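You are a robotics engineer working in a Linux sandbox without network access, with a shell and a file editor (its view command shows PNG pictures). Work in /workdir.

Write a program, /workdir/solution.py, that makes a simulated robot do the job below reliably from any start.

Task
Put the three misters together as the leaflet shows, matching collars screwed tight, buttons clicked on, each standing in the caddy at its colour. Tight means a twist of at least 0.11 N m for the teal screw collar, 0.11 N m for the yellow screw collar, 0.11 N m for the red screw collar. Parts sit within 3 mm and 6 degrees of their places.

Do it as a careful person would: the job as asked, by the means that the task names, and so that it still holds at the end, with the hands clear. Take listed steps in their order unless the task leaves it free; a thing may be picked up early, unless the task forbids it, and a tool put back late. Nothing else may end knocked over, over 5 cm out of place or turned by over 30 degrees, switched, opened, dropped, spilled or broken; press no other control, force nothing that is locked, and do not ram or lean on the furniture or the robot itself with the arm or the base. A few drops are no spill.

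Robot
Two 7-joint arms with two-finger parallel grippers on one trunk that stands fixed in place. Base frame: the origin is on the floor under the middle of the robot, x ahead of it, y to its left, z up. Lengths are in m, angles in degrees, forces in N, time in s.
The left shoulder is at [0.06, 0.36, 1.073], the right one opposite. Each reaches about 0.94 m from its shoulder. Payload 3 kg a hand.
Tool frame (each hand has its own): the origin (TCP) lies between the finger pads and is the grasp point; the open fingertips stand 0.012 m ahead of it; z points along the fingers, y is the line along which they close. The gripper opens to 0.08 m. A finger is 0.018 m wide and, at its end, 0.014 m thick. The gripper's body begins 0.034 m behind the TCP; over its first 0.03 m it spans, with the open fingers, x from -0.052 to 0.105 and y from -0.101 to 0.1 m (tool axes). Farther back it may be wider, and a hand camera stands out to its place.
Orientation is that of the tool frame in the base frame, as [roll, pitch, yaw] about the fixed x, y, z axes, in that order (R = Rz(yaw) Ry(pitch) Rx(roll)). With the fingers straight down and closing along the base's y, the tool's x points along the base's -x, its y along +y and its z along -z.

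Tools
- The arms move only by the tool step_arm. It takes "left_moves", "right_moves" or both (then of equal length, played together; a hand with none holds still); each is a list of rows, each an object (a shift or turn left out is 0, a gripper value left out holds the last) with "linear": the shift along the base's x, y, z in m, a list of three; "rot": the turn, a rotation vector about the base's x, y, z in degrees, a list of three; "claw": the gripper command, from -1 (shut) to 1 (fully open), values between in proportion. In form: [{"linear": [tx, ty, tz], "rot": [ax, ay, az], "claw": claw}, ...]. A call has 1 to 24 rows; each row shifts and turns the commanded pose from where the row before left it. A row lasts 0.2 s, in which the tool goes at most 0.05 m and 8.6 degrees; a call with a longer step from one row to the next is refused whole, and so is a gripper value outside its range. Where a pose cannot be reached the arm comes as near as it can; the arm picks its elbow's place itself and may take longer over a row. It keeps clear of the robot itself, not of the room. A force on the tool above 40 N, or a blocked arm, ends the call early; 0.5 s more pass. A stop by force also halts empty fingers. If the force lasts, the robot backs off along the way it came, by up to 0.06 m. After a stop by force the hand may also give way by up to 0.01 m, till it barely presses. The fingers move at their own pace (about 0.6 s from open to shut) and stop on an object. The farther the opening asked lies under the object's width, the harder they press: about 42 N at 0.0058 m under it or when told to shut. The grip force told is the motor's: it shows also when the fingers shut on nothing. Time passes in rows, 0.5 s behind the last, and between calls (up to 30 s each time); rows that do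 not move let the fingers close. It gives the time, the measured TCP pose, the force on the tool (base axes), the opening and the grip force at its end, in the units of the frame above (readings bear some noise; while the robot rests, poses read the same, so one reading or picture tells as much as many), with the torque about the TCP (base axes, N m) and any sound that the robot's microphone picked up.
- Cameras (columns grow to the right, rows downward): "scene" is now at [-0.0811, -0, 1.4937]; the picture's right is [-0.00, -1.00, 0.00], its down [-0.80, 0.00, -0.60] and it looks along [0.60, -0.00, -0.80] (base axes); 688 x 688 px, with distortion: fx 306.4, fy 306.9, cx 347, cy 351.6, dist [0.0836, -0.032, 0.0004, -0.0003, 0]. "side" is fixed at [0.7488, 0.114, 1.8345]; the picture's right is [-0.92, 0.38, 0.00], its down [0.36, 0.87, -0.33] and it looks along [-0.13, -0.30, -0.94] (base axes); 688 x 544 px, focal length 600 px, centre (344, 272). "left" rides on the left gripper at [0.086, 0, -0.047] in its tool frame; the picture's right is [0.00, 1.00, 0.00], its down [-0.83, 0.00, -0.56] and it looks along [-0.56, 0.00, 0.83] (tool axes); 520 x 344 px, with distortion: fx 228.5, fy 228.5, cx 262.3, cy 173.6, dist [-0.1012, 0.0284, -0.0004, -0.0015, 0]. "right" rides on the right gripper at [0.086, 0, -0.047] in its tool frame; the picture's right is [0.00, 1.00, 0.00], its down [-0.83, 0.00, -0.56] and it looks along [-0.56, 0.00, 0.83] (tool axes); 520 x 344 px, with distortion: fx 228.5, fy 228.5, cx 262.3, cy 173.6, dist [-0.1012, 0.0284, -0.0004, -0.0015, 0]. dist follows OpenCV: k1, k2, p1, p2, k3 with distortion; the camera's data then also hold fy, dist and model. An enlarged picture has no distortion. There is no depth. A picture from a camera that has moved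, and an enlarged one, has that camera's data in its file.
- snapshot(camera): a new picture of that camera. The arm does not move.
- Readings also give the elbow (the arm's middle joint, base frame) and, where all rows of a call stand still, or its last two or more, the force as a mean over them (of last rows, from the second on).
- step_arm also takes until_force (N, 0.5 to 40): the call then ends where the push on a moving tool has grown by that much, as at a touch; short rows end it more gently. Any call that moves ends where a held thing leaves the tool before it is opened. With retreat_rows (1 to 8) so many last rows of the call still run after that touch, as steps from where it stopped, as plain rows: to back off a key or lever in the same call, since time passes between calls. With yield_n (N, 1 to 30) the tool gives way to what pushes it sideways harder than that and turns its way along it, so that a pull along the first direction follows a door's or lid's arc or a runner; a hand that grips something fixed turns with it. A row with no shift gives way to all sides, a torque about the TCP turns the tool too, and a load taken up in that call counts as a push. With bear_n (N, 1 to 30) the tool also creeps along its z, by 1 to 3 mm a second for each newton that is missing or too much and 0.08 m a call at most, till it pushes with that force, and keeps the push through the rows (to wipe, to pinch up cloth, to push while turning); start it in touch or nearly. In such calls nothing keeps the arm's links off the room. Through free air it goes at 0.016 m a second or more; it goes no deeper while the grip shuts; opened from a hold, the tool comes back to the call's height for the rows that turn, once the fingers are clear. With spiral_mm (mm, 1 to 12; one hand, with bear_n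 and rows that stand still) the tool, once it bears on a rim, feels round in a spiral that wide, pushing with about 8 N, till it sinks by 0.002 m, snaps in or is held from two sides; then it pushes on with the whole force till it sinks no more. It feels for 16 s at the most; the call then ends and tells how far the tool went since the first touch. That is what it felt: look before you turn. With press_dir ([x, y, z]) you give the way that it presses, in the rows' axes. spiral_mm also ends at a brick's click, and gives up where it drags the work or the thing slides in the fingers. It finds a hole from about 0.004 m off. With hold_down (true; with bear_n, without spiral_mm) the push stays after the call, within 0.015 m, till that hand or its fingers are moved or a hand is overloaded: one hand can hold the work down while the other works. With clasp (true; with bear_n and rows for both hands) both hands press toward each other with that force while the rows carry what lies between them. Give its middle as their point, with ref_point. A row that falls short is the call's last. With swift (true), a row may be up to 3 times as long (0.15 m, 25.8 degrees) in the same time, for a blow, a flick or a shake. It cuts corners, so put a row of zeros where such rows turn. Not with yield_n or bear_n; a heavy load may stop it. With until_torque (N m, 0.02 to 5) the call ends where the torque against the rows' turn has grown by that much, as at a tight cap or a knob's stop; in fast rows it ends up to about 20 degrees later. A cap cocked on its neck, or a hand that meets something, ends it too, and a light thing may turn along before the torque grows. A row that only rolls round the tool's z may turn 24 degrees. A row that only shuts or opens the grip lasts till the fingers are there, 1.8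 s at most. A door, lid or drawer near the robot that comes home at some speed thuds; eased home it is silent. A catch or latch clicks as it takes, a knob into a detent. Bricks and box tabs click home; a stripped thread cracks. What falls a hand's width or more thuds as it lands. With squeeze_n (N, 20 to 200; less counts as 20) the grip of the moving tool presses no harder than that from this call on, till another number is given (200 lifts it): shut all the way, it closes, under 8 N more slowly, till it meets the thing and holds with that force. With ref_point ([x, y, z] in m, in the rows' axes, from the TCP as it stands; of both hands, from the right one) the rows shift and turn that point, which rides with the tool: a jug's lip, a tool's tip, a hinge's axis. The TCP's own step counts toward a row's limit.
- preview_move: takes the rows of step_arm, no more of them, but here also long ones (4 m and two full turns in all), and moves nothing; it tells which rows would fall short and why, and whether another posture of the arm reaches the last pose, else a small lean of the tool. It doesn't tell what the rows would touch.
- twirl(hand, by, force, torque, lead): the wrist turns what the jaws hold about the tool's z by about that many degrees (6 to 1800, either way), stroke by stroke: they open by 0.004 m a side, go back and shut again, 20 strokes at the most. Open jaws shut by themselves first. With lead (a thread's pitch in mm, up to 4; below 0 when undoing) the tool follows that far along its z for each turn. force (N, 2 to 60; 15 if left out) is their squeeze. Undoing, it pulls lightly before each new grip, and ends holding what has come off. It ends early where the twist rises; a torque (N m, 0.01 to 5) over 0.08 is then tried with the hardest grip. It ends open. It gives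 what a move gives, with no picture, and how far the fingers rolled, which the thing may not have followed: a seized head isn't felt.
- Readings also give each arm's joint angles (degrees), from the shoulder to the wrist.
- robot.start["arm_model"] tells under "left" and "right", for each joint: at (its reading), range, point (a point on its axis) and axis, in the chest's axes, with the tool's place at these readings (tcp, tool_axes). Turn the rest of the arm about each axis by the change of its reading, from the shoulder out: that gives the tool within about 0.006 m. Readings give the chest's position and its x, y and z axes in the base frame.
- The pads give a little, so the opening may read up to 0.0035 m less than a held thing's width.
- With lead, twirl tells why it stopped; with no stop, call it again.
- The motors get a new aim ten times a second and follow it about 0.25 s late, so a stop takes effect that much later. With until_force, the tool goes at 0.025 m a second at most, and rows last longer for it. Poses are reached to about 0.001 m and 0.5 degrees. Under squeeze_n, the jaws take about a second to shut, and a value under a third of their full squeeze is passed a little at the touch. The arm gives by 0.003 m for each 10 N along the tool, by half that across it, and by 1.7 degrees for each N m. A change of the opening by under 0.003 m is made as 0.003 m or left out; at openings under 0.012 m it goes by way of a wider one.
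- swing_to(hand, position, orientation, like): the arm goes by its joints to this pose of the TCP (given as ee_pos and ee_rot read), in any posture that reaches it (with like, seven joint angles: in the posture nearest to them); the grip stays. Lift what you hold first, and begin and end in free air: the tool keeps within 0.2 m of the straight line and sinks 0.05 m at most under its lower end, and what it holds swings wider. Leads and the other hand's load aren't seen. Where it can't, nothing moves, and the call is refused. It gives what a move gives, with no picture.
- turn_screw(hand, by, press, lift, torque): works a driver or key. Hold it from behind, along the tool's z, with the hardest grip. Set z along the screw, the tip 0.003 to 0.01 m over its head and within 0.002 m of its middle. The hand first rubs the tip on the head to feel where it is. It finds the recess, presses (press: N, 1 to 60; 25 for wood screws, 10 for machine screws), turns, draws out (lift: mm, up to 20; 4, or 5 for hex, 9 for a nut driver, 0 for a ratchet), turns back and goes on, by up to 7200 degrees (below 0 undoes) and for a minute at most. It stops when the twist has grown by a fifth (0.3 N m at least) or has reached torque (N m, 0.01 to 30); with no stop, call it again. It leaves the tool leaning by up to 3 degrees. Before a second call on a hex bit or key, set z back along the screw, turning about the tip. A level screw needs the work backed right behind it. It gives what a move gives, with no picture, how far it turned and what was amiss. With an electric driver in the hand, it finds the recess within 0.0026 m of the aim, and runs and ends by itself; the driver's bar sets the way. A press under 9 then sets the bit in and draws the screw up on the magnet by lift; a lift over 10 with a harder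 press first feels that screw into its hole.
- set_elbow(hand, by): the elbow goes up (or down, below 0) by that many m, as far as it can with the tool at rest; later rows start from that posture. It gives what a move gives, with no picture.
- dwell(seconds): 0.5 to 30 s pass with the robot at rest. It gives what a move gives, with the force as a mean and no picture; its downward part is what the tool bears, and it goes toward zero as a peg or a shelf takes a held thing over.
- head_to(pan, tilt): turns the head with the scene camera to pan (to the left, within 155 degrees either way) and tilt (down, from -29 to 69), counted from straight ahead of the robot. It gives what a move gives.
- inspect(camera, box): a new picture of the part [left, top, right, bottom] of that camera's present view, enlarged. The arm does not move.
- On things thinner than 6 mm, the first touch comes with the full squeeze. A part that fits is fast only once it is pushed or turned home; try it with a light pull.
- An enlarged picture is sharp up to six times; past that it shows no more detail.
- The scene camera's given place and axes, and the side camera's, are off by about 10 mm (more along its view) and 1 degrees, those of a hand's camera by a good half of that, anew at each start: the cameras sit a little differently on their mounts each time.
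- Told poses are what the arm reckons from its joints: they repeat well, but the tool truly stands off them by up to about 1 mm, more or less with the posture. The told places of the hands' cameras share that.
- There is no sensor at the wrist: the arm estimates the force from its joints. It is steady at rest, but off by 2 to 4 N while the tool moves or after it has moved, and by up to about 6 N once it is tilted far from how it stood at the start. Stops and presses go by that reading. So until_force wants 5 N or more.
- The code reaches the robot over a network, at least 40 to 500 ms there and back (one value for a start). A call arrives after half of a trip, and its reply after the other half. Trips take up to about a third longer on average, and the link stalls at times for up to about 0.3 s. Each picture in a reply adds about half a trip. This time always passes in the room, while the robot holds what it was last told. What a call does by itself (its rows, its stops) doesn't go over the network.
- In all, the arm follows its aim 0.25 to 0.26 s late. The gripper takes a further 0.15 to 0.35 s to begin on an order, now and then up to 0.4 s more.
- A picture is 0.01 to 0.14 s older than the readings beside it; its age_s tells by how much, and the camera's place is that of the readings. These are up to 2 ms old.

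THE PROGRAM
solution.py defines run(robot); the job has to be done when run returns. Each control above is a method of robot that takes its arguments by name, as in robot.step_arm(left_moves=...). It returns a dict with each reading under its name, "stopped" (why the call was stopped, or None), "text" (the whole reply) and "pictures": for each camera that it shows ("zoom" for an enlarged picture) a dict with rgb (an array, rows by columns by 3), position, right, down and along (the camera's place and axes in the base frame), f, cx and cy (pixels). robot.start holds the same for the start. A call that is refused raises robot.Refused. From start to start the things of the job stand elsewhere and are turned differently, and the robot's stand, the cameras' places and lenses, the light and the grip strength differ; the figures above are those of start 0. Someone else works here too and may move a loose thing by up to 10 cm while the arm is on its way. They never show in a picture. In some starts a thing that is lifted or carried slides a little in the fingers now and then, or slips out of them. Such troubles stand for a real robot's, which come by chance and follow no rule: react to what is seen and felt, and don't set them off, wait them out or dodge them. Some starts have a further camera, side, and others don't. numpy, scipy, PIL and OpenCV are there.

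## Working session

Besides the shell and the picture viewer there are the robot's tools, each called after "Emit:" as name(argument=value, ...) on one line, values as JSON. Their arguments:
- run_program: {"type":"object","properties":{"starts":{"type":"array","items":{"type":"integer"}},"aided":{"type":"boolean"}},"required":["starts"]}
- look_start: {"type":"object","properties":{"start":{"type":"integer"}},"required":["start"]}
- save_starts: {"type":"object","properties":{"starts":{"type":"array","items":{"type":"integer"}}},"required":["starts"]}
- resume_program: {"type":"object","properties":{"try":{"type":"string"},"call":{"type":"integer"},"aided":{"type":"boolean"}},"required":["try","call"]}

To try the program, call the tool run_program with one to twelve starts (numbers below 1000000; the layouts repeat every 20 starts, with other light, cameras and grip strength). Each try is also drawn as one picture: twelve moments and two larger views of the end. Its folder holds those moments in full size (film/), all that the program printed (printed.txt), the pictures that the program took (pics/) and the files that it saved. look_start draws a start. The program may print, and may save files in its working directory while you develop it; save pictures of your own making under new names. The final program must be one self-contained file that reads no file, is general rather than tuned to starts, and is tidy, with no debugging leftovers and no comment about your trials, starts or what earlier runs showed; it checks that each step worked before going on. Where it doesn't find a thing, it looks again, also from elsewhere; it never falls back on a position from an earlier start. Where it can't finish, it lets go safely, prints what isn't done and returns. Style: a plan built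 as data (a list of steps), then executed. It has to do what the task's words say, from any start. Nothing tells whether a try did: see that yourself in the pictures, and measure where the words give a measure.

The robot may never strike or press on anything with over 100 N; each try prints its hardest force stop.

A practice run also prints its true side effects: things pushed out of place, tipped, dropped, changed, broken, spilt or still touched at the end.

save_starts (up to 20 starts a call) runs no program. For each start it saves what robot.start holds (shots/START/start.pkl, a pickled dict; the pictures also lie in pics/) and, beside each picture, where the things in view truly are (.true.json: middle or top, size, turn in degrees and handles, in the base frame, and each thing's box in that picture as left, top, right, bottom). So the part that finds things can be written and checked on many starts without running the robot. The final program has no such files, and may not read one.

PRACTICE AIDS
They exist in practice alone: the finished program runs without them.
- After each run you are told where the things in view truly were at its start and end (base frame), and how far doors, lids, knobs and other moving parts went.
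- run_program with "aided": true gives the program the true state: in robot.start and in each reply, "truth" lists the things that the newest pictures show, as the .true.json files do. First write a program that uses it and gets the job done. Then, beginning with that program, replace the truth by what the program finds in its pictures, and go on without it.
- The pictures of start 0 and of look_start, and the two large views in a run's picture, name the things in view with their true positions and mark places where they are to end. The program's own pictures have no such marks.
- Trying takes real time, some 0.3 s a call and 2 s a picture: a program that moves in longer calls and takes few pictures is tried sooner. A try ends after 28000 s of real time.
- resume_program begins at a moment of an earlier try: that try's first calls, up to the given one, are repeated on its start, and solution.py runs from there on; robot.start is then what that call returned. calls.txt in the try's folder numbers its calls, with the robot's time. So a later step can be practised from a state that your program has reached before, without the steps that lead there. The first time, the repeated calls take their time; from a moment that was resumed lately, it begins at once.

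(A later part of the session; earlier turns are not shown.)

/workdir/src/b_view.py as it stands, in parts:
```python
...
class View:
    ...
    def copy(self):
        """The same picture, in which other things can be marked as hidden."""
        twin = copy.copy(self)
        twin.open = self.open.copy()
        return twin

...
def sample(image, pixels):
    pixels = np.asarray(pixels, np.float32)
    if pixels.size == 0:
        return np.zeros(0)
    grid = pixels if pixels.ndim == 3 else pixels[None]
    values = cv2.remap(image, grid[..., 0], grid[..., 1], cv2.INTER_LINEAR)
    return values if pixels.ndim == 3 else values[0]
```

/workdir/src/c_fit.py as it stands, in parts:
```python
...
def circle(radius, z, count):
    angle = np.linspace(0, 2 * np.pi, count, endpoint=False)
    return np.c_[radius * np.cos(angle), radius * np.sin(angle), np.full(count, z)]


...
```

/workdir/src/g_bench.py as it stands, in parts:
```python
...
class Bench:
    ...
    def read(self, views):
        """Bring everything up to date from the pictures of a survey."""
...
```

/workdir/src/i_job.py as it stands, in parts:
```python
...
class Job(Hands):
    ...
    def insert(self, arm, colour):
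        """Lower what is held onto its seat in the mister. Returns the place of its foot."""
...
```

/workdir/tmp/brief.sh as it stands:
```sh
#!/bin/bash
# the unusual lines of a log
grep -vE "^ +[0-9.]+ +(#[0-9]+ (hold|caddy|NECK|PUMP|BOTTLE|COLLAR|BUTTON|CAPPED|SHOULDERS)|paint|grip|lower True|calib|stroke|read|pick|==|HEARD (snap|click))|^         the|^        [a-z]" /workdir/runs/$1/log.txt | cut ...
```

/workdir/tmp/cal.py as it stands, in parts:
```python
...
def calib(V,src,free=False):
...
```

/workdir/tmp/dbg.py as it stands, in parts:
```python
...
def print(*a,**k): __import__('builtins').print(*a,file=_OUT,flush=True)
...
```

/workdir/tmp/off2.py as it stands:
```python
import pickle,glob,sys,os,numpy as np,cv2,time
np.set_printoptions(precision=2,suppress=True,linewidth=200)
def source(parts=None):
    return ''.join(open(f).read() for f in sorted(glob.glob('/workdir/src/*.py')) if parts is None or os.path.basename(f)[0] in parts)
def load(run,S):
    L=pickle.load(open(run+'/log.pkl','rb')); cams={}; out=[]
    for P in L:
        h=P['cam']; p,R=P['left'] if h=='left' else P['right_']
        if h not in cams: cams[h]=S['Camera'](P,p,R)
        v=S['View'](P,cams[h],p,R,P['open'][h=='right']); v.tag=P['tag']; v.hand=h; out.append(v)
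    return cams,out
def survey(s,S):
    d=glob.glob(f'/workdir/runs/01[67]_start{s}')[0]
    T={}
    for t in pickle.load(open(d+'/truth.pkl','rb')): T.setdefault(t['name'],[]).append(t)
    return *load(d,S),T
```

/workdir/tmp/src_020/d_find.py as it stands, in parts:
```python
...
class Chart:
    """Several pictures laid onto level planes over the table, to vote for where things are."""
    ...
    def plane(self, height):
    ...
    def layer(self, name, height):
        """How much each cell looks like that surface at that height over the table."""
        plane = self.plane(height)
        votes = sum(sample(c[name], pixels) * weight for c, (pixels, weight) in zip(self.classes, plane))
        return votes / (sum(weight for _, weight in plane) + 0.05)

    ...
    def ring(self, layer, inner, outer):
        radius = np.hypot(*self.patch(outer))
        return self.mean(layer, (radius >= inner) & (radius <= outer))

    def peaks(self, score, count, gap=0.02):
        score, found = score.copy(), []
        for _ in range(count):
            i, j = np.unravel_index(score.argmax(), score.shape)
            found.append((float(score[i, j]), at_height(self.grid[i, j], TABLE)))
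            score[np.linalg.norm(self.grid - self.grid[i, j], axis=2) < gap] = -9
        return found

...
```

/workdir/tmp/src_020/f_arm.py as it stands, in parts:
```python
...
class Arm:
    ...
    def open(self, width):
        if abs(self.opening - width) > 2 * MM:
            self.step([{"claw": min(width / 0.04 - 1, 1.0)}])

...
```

View /workdir/tmp/a.png

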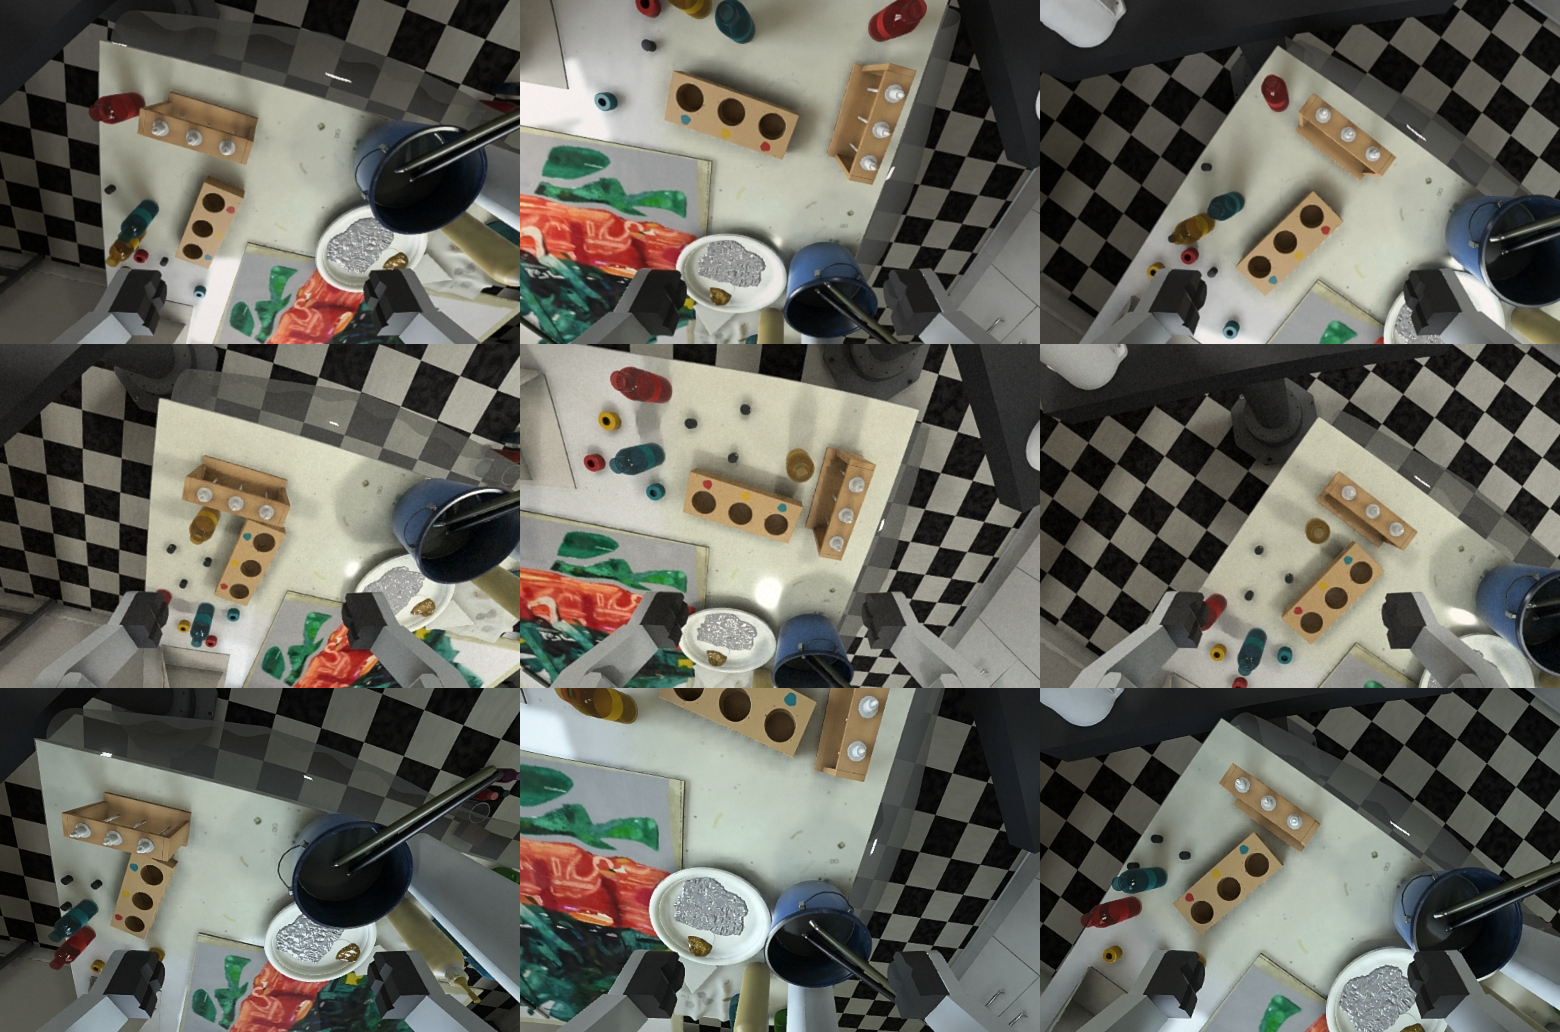

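```bash
cd /workdir; cat > tmp/pail.py <<'EOF'
import sys; sys.path.insert(0,'tmp')
from off2 import *
exec(source())
SURFACES['blue']=(215,(22,12),(0.2,0.35,2,3),(0.03,0.06,0.8,1.0))
C=pickle.load(open('tmp/calib.pkl','rb'))
ims=[]
for s in range(20):
    cams,V,T=survey(s,globals())
    for h,cm in cams.items(): cm.correction,cm.white=C[s][0][h]
    ch=Chart(V,((0.4,1.0),(0.1,0.7)))
    L=[ch.layer('blue',h) for h in (0.02,0.05,0.08,0.11,0.14)]
    other=1-ch.layer('pale',0.08)
    sc=ch.ring(L[1]+L[2],0,0.075)/2
    v,p=ch.peaks(sc,1)[0]
    t=[t for n in T if 'loop' in n for t in T[n]]; b=[t for n in T if 'brush' in n for t in T[n]]
    print(s,'%.2f'%v,p[:2]*1e3,t and (np.array(t[0]['centre'][:2])-p[:2])*1e3,b and (np.array(b[0]['centre'])-p)*1e3, b and b[0].get('size'))
    if s<4:
        row=[]
        for h in (0.0,0.06,0.10,0.12,0.14):
            pl=ch.plane(h); im=sum(sample(v.smooth,px)*w[...,None] for v,(px,w) in zip(V,pl))/(sum(w for _,w in pl)+1e-3)[...,None]
            im=np.clip(im*1.5,0,255).astype(np.uint8)[...,::-1].copy(); cv2.circle(im,(int((p[1]-.1)/ch.CELL),int((p[0]-.4)/ch.CELL)),int(.09/ch.CELL),(0,0,255),1); row.append(im)
        ims.append(np.hstack(row))
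cv2.imwrite('tmp/a.png',np.vstack(ims))
EOF
python tmp/pail.py
```

```text
0 0.53 [675.  377.5] [-30.  -25.5] [ -3.   89.5 101. ] [0.3, 0.034, 0.014]
1 0.62 [680.  447.5] [-35.  -25.5] [ -8.   90.5 101. ] [0.3, 0.034, 0.014]
2 0.52 [777.5 425. ] [-132.5 -144. ] [-105.5  -29.   101. ] [0.3, 0.034, 0.014]
3 0.53 [737.5 382.5] [-127.5 -136.5] [-100.5  -21.5  101. ] [0.3, 0.034, 0.014]
4 0.66 [715.  417.5] [-35.  -30.5] [ -7.   84.5 101. ] [0.3, 0.034, 0.014]
5 0.57 [715.  352.5] [-35.  -36.5] [ -7.   78.5 101. ] [0.3, 0.034, 0.014]
6 0.53 [742.5 457.5] [-132.5 -141.5] [-105.5  -26.5  101. ] [0.3, 0.034, 0.014]
7 0.54 [740.  462.5] [-130.  -146.5] [-103.   -31.5  101. ] [0.3, 0.034, 0.014]
8 0.57 [780.  352.5] [-29.  -36.5] [ -2.   78.5 101. ] [0.3, 0.034, 0.014]
9 0.53 [735.  457.5] [-125.  -141.5] [-98.  -26.5 101. ] [0.3, 0.034, 0.014]
10 0.56 [732.5 462.5] [-122.5 -146.5] [-95.5 -31.5 101. ] [0.3, 0.034, 0.014]
11 0.61 [715. 430.] [-35. -43.] [ -7.  72. 101.] [0.3, 0.034, 0.014]
12 0.41 [692.5 350. ] [-118.5 -140. ] [-90.5 -25.  101. ] [0.3, 0.034, 0.014]
13 0.53 [745. 455.] [-135. -139.] [-108.  -24.  101.] [0.3, 0.034, 0.014]
14 0.65 [682.5 450. ] [-37.5 -28. ] [-10.5  88.  101. ] [0.3, 0.034, 0.014]
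15 0.53 [715.  347.5] [-35.  -31.5] [ -7.   83.5 101. ] [0.3, 0.034, 0.014]
16 0.43 [690.  352.5] [-116.  -142.5] [-88.  -27.5 101. ] [0.3, 0.034, 0.014]
17 0.58 [780. 420.] [-135. -139.] [-108.  -24.  101.] [0.3, 0.034, 0.014]
18 0.43 [742.5 462.5] [-132.5 -146.5] [-105.5  -31.5  101. ] [0.3, 0.034, 0.014]
19 0.59 [685.  382.5] [-40.  -30.5] [-13.   84.5 101. ] [0.3, 0.034, 0.014]
```

View /workdir/tmp/a.png

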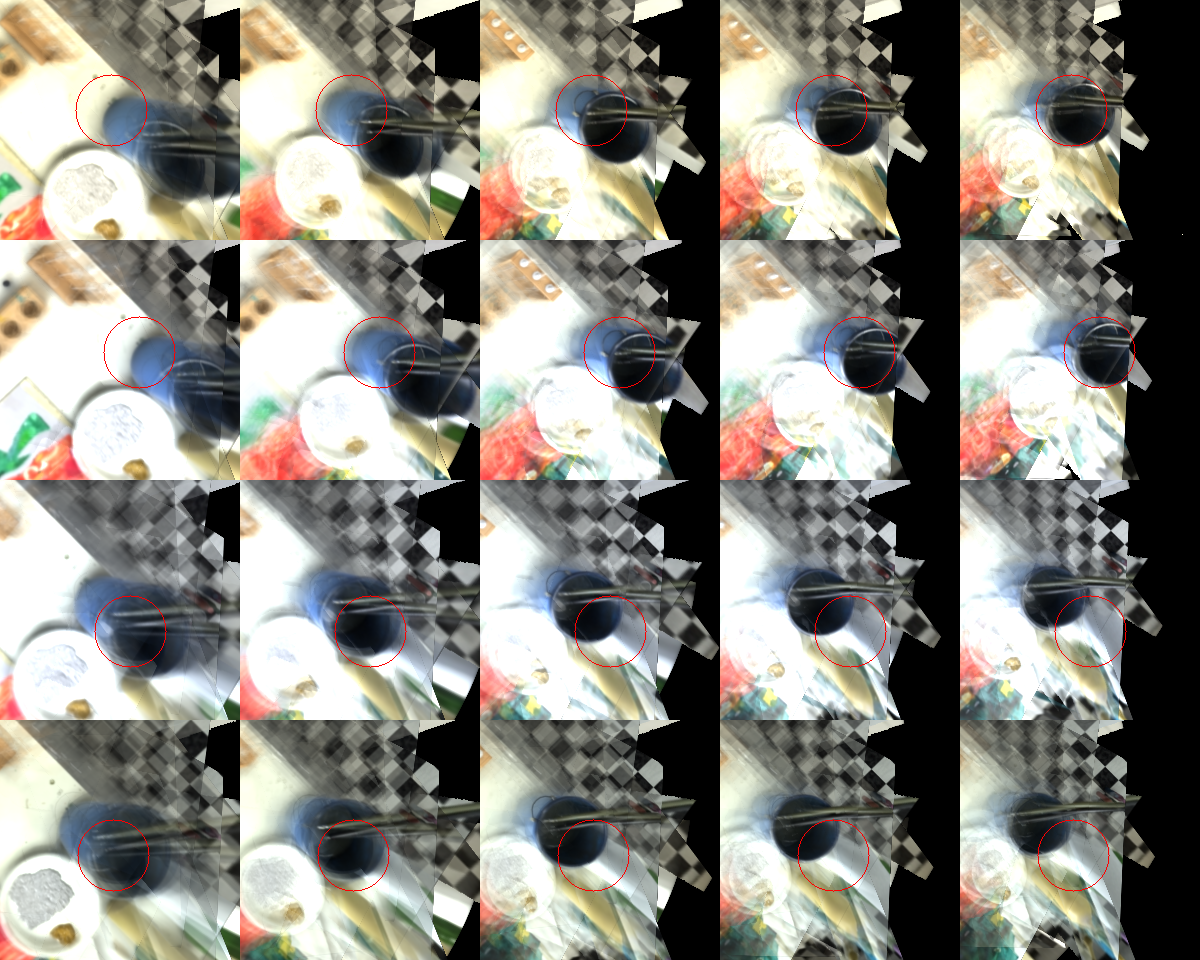

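```bash
cd /workdir; cat > tmp/pail.py <<'EOF'
import sys; sys.path.insert(0,'tmp')
from off2 import *
exec(source())
SURFACES['blue']=(215,(22,12),(0.25,0.4,2,3),(0.03,0.06,0.8,1.0))
C=pickle.load(open('tmp/calib.pkl','rb'))
ims=[]
for s in range(20):
    cams,V,T=survey(s,globals())
    for h,cm in cams.items(): cm.correction,cm.white=C[s][0][h]
    ch=Chart(V,((0.4,1.0),(0.1,0.7)))
    blue=ch.layer('blue',0.0); pale=ch.layer('pale',0.0)
    sc=ch.ring(blue,0,0.055)*np.sqrt(np.maximum(ch.ring(pale,0.06,0.08),0))
    v,p=ch.peaks(sc,1)[0]
    t=[t for n in T if 'loop' in n for t in T[n]]
    print(s,'%.2f'%v,p[:2]*1e3,t and (np.array(t[0]['centre'][:2])-p[:2])*1e3)
    if s in (0,2,3,12):
        row=[]
        for h in (0.0,0.06,0.12,0.14,0.15):
            pl=ch.plane(h); im=sum(sample(v.smooth,px)*w[...,None] for v,(px,w) in zip(V,pl))/(sum(w for _,w in pl)+1e-3)[...,None]
            im=np.clip(im*1.5,0,255).astype(np.uint8)[...,::-1].copy(); cv2.circle(im,(int((p[1]-.1)/ch.CELL),int((p[0]-.4)/ch.CELL)),int(.085/ch.CELL),(0,0,255),1); row.append(im)
        ims.append(np.hstack(row))
cv2.imwrite('tmp/a.png',np.vstack(ims))
EOF
python tmp/pail.py
```

```text
0 0.54 [697.5 415. ] [-52.5 -63. ]
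1 0.53 [697.5 482.5] [-52.5 -60.5]
2 0.42 [692.5 345. ] [-47.5 -64. ]
3 0.45 [787.5 462.5] [-177.5 -216.5]
4 0.63 [735. 450.] [-55. -63.]
5 0.50 [727.5 380. ] [-47.5 -64. ]
6 0.43 [792.5 530. ] [-182.5 -214. ]
7 0.41 [660. 380.] [-50. -64.]
8 0.57 [810.  377.5] [-59.  -61.5]
9 0.42 [665.  377.5] [-55.  -61.5]
10 0.52 [667.5 372.5] [-57.5 -56.5]
11 0.58 [735. 450.] [-55. -63.]
12 0.32 [740.  412.5] [-166.  -202.5]
13 0.53 [670.  377.5] [-60.  -61.5]
14 0.62 [705.  482.5] [-60.  -60.5]
15 0.54 [732.5 380. ] [-52.5 -64. ]
16 0.36 [732.5 442.5] [-158.5 -232.5]
17 0.45 [835. 510.] [-190. -229.]
18 0.38 [660. 385.] [-50. -69.]
19 0.58 [702.5 412.5] [-57.5 -60.5]
```

View /workdir/tmp/a.png

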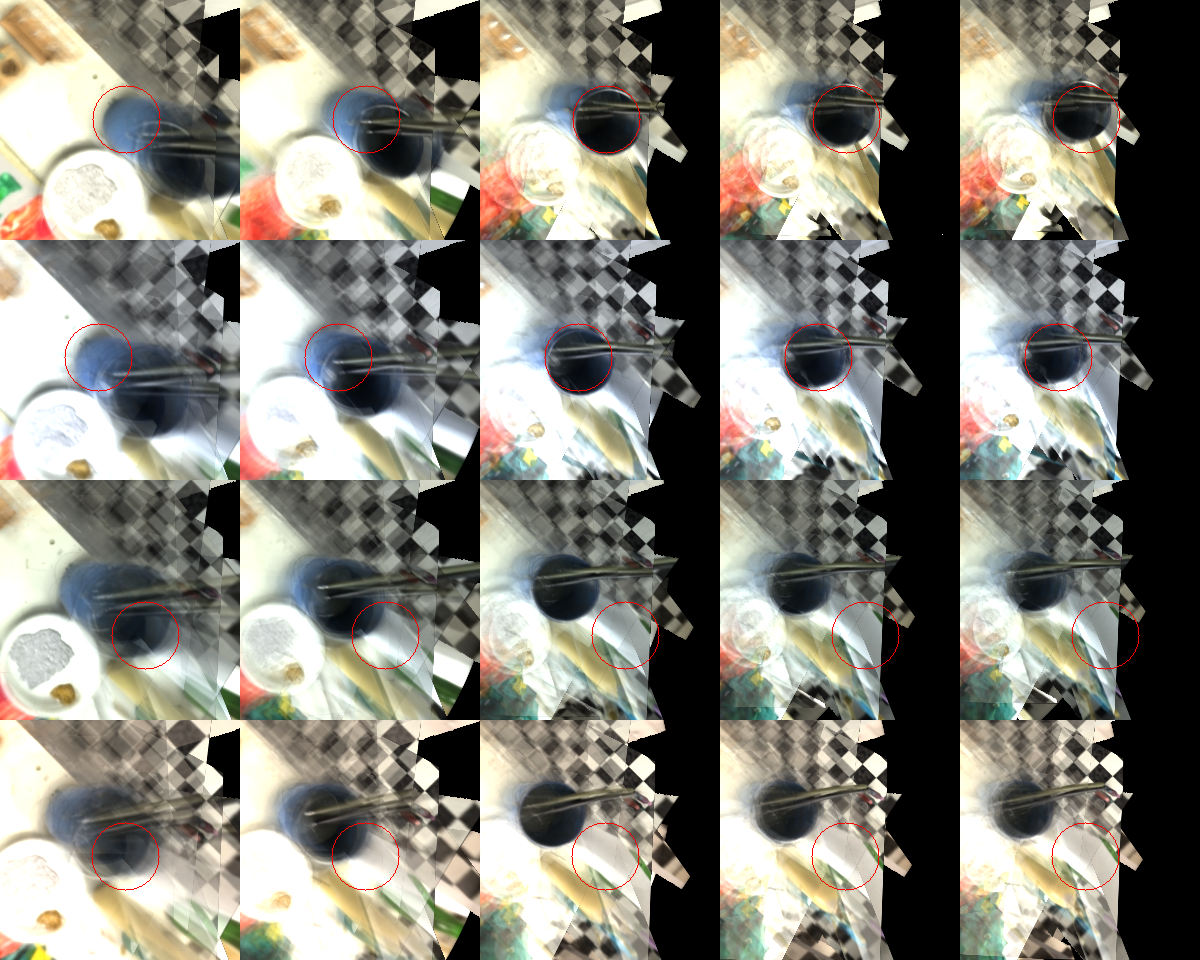

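```bash
cd /workdir; python - <<'EOF'
s=open('tmp/pail.py').read()
s=s.replace("sc=ch.ring(blue,0,0.055)*np.sqrt(np.maximum(ch.ring(pale,0.06,0.08),0))","m=ch.layer('pale',0.125); sc=ch.ring(blue,0,0.055)-ch.ring(m,0,0.08)+0.5*ch.ring(m,0.09,0.11)").replace("((0.4,1.0),(0.1,0.7))","((0.22,1.06),(-0.5,0.65))").replace("if s in (0,2,3,12)","if 0").replace("cv2.imwrite","#")
open('tmp/pail.py','w').write(s)
EOF
python tmp/pail.py
```

```text
0 0.99 [700.  417.5] [-55.  -65.5]
1 0.96 [702.5 485. ] [-57.5 -63. ]
2 0.87 [700. 350.] [-55. -69.]
3 0.80 [665.  307.5] [-55.  -61.5]
4 1.06 [737.5 452.5] [-57.5 -65.5]
5 0.99 [737.5 382.5] [-57.5 -66.5]
6 0.77 [665. 380.] [-55. -64.]
7 0.87 [667.5 382.5] [-57.5 -66.5]
8 1.02 [810. 385.] [-59. -69.]
9 0.83 [667.5 380. ] [-57.5 -64. ]
10 1.01 [667.5 380. ] [-57.5 -64. ]
11 0.94 [735.  452.5] [-55.  -65.5]
12 0.68 [632.5 277.5] [-58.5 -67.5]
13 0.99 [667.5 382.5] [-57.5 -66.5]
14 0.99 [702.5 487.5] [-57.5 -65.5]
15 1.02 [737.5 382.5] [-57.5 -66.5]
16 0.72 [632.5 275. ] [-58.5 -65. ]
17 0.83 [700.  347.5] [-55.  -66.5]
18 0.79 [667.5 385. ] [-57.5 -69. ]
19 1.06 [702.5 417.5] [-57.5 -65.5]
```

```bash
cd /workdir; cat tmp/h3.py; cat tmp/dr.py; ls runs/025_start40 runs | head -80; tmp/brief.sh 026_start50 | head -120
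```

```text
from dr import *
exec(source())
KN={'bottle':BOTTLES,'pump':PUMPS,'collar':COLLARS,'button':BUTTONS}
for s in [int(a) for a in sys.argv[1:]]:
    D=pickle.load(open(f'runs/025_start{s}/drops.pkl','rb')); _,V=views_of(f'025_start{s}',globals())
    H={**pickle.load(open('tmp/fit40.pkl','rb')),**pickle.load(open('tmp/fit45.pkl','rb'))}
    for i,t in enumerate(D['odd']):
        if t['centre'][2]<.7: continue
        kind=KN[t['name'].split()[-1]]; colour=t['name'].split()[0]; c=np.array(t['centre'])
        b=Bench(); b.caddy=Caddy(at_height(D['caddy'][0],TABLE),D['caddy'][0][2],D['caddy'][1]); b.stand=D['stand']; b.leaflet=D['leaflet']
        for k,p in b.parts.items(): p.foot,p.fitted,_=D['parts'][k[0].name,k[1]]
        for j,u in enumerate(D['odd']):
            if j!=i and (s,j) in H and H[s,j][0][0]>.55:
                r=H[s,j][0]; b.parts['x',j]=Part(KN[u['name'].split()[-1]],'teal',r[3],r[2][:,2] if r[2][2,2]<.99 else UP)
        part=Part(kind,colour if colour in COLOURS else 'teal',last_seen=c+[.06,-.05,0]); t0=time.time()
        G=b.guesses([V[j] for j in range(D['first'],D['first']+13)],part,np.random.default_rng(0)); d=[np.linalg.norm(m-c)*1e3 for m,_ in G]; t1=time.time()
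        k=int(np.argmin(d)); r=''
        if d[k]<40:
            Z=[V[j] for j in D['zooms'][i]]; sh,foot,axis=fit_fallen(Z,kind.whole,*G[k],b.blocks())
            r='%.2f d%.0f t%.0f'%(sh,np.linalg.norm(foot+axis*kind.whole.middle[2]-c)*1e3,np.degrees(np.arccos(axis[2])))
            sh,foot,axis=fit_fallen(Z,kind.whole,G[k][0]+[0,.0,.0],G[k][1],b.blocks()) if 0 else (0,0,0)
        print(s,i,t['name'],t['tilt'],np.array(d).astype(int),r,'%.0fs %.0fs'%(t1-t0,time.time()-t1),flush=True)
import sys; sys.path.insert(0,'/workdir/tmp')
from off2 import *
import warnings; warnings.simplefilter('ignore')
def views_of(run,S,idx=None):
    L=pickle.load(open(f'/workdir/runs/{run}/log.pkl','rb')); cams={}; out={}
    for h in ('left','right'):
        P=[p for p in L if p['cam']==h][-1]; c=S['Camera'].__new__(S['Camera']); c.place,c.axes=P['mount']; c.correction,c.white=P['corr'],P['white']; c.calibrated=True; cams[h]=c
    for i,P in enumerate(L):
        if idx is None or i in idx:
            v=S['View'](dict(P,rgb=cv2.imdecode(P['jpg'],1)),cams[P['cam']],P['tcp'],P['axes'],P['open']); v.tag=P['tag']; v.hand=P['cam']; v.log=P; out[i]=v
    return cams,out
def tile(ims,cols,f='/workdir/tmp/a.png'):
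    ims=list(ims)
    while len(ims)%cols: ims.append(ims[0]*0)
    cv2.imwrite(f,np.vstack([np.hstack(ims[i:i+cols]) for i in range(0,len(ims),cols)])[...,::-1])
def crop(v,c,r,n=220,px=()):
    p=v.project(np.array(c,float)[None])[0]; k=n/2/(r*v.scale(np.array(c,float))); M=np.array([[k,0,n/2-k*p[0]],[0,k,n/2-k*p[1]]])
    im=cv2.warpAffine(v.rgb,M,(n,n),flags=cv2.INTER_CUBIC)
    for q,col in px:
        for a in q: cv2.circle(im,tuple(int(round(b)) for b in M@[*a,1]),0 if n<300 else 1,col,-1)
    return im
runs:
002_start0
003_start0
004_start0
005_start0
005_start8
006_start0
007_start0
008_start0
009_start0
010_start0
011_start0
012_start0
013_start0
014_start0
015_start0
016_start0
016_start1
016_start2
016_start3
016_start4
016_start5
016_start6
016_start7
016_start8
016_start9
017_start10
017_start11
017_start12
017_start13
017_start14
017_start15
017_start16
017_start17
017_start18
017_start19
018_start1
018_start12
018_start18
018_start8
019_start0
019_start1
019_start2
020_start20
020_start21
020_start23
020_start24
020_start26
020_start28
020_start31
020_start33
020_start34
020_start35
020_start36
020_start39
021_start24
022_start24
023_start24
024_start24
025_start40
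025_start41
025_start42
025_start45
025_start47
025_start49
026_start50
026_start51
026_start52
026_start53
027_start51
028_start51
029_start51

runs/025_start40:
calls.txt
drops.pkl
film
film.png
log.pkl
log.txt
 145.5 TEST DROP the yellow mister's bottle [ 529.9 -105.3 943.4]
stand the yellow bottle in the caddy: test drop
 148.8 LOST the yellow mister's bottle [ 530.2 -105.8 943.5] [80.2, 0.0]
 209.8 LOST the yellow mister's bottle [ 530.2 -105.8 943.5] [80.2, 80.2]
 248.5 #37-44 fallen 0.93 guess [ 531.1 -105.6 853.4] mid [ 529.6 -106.5 849.7] lean 0 bearing -151 ('yellow mister bottle', [0.529, -0.106, 0.849], 0)
 415.9 TEST DROP the red mister's pump [ 508.4 144.8 1022.9]
 417.1 HEARD thud
put a pump into the red bottle: test drop
 419.2 LOST the red mister's pump [ 508.3 145. 1023. ] [0.0, 80.2]
 473.1 LOST the red mister's pump [ 508.3 145. 1023. ] [80.2, 80.2]
 500.9 #75-79 fallen 0.79 guess [556.7 184.1 807.3] mid [555.1 183.9 807.2] lean 84 bearing 52 ('spray pump', [0.555, 0.184, 0.807], 85)
 500.9 righting right 66.8 grip [584. 221.3 816. ] h 232 t 4 lean -84 end [ 576. 67.4 1040. ] h 135 t -55
 500.9 righting left 6.2 grip [586.5 224.6 818.4] h 52 t -39 lean 84 end [ 576. 67.4 1040.6] h -95 t 45
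put a pump into the red bottle: the hand met something over the red mister's pump
 579.0 LOST the red mister's pump [575.2 209.9 810.5] [80.2, 79.4]
 609.2 #93-97 fallen 0.83 guess [555.2 182.5 807.2] mid [555. 184.4 805.3] lean 83 bearing 52 ('spray pump', [0.555, 0.184, 0.807], 85)
 609.2 righting right 66.2 grip [584. 221.6 817.2] h 232 t 3 lean -83 end [ 576. 67.4 1040. ] h 155 t -55
 609.2 righting left 6.2 grip [586.6 225. 817.7] h 52 t -48 lean 83 end [ 576. 67.4 1040.8] h -95 t 35
 620.5 STOP step_arm stopped in row 9 (left hand): the force on the tool passed its limit at 40 N (the readings are from after the stop); the commanded pose is now the measured one
put a pump into the red bottle: the left arm was stopped: stopped in row 9 (left hand): the force on the tool passed its limit at 40 N (the readings are from after the stop); the commanded p
 676.1 LOST the red mister's pump [575.2 210.3 809.4] [80.2, 79.8]
 705.1 #111-115 fallen 0.76 guess [556.8 182.7 808.6] mid [555.2 183.8 807.2] lean 84 bearing 52 ('spray pump', [0.555, 0.184, 0.807], 85)
 705.1 righting right 67.0 grip [584. 221.3 818.3] h 232 t 4 lean -84 end [ 576. 67.4 1040. ] h 145 t -55
 705.1 righting left 6.2 grip [586.7 224.7 818.8] h 52 t -49 lean 84 end [ 576. 67.4 1040.8] h -75 t 35
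 717.3 STOP step_arm stopped in row 9 (left hand): the force on the tool passed its limit at 40 N (the readings are from after the stop); the commanded pose is now the measured one
put a pump into the red bottle: the left arm was stopped: stopped in row 9 (left hand): the force on the tool passed its limit at 40 N (the readings are from after the stop); the commanded p
 916.8 TEST DROP the teal mister's body [ 618.7 -43.8 1022.3]
 917.9 HEARD thud
twist the teal collar tight: test drop
 920.4 LOST the teal mister's body [ 618.8 -43.9 1022.7] [0.0, 80.2]
 975.5 LOST the teal mister's body [ 618.8 -43.9 1022.7] [80.2, 80.2]
 1002.9 #148-152 fallen 0.96 guess [615.9 -40.8 890.3] mid [620. -43.5 893.5] lean 0 bearing 105 ('teal mister bottle', [0.62, -0.044, 0.881], 0)
 1064.8 twist [17 33 17 4 43] rel 135 rel 129 hand -25
 1116.5 TEST DROP the yellow mister's collar [ 563.7 -167.5 920.1]
 1117.5 HEARD thud
start the yellow collar on its thread: test drop
 1119.8 LOST the yellow mister's collar [ 563.4 -167. 920.5] [0.0, 39.5]
 1177.7 LOST the yellow mister's collar [ 563.4 -167. 920.5] [80.2, 79.8]
 1217.6 #172-179 fallen 0.88 guess [ 563.5 -166.9 812.8] mid [ 564.1 -167.5 808.6] lean 0 bearing -55 ('yellow screw collar', [0.564, -0.167, 0.808], 0)
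 1377.8 twist [26 43] rel -115 rel -120 hand -10
 1461.8 TEST DROP the yellow mister's button [542.9 -42.6 926.7]
 1463.0 HEARD thud
click a button onto the yellow mister: test drop
 1465.5 LOST the yellow mister's button [542.4 -42.8 926.5] [0.0, 80.2]
 1519.5 LOST the yellow mister's button [542.4 -42.8 926.5] [79.4, 80.2]
 1547.8 #207-211 fallen 0.83 guess [542.3 -42.3 807.4] mid [542.4 -42.4 806.6] lean 0 bearing -164 ('spray button', [0.542, -0.042, 0.807], 0)
Not done: put a pump into the red bottle
Not done: start the red collar on its thread
Not done: screw the red collar down
Not done: twist the red collar tight
Not done: click a button onto the red mister
 1601.5 end
```

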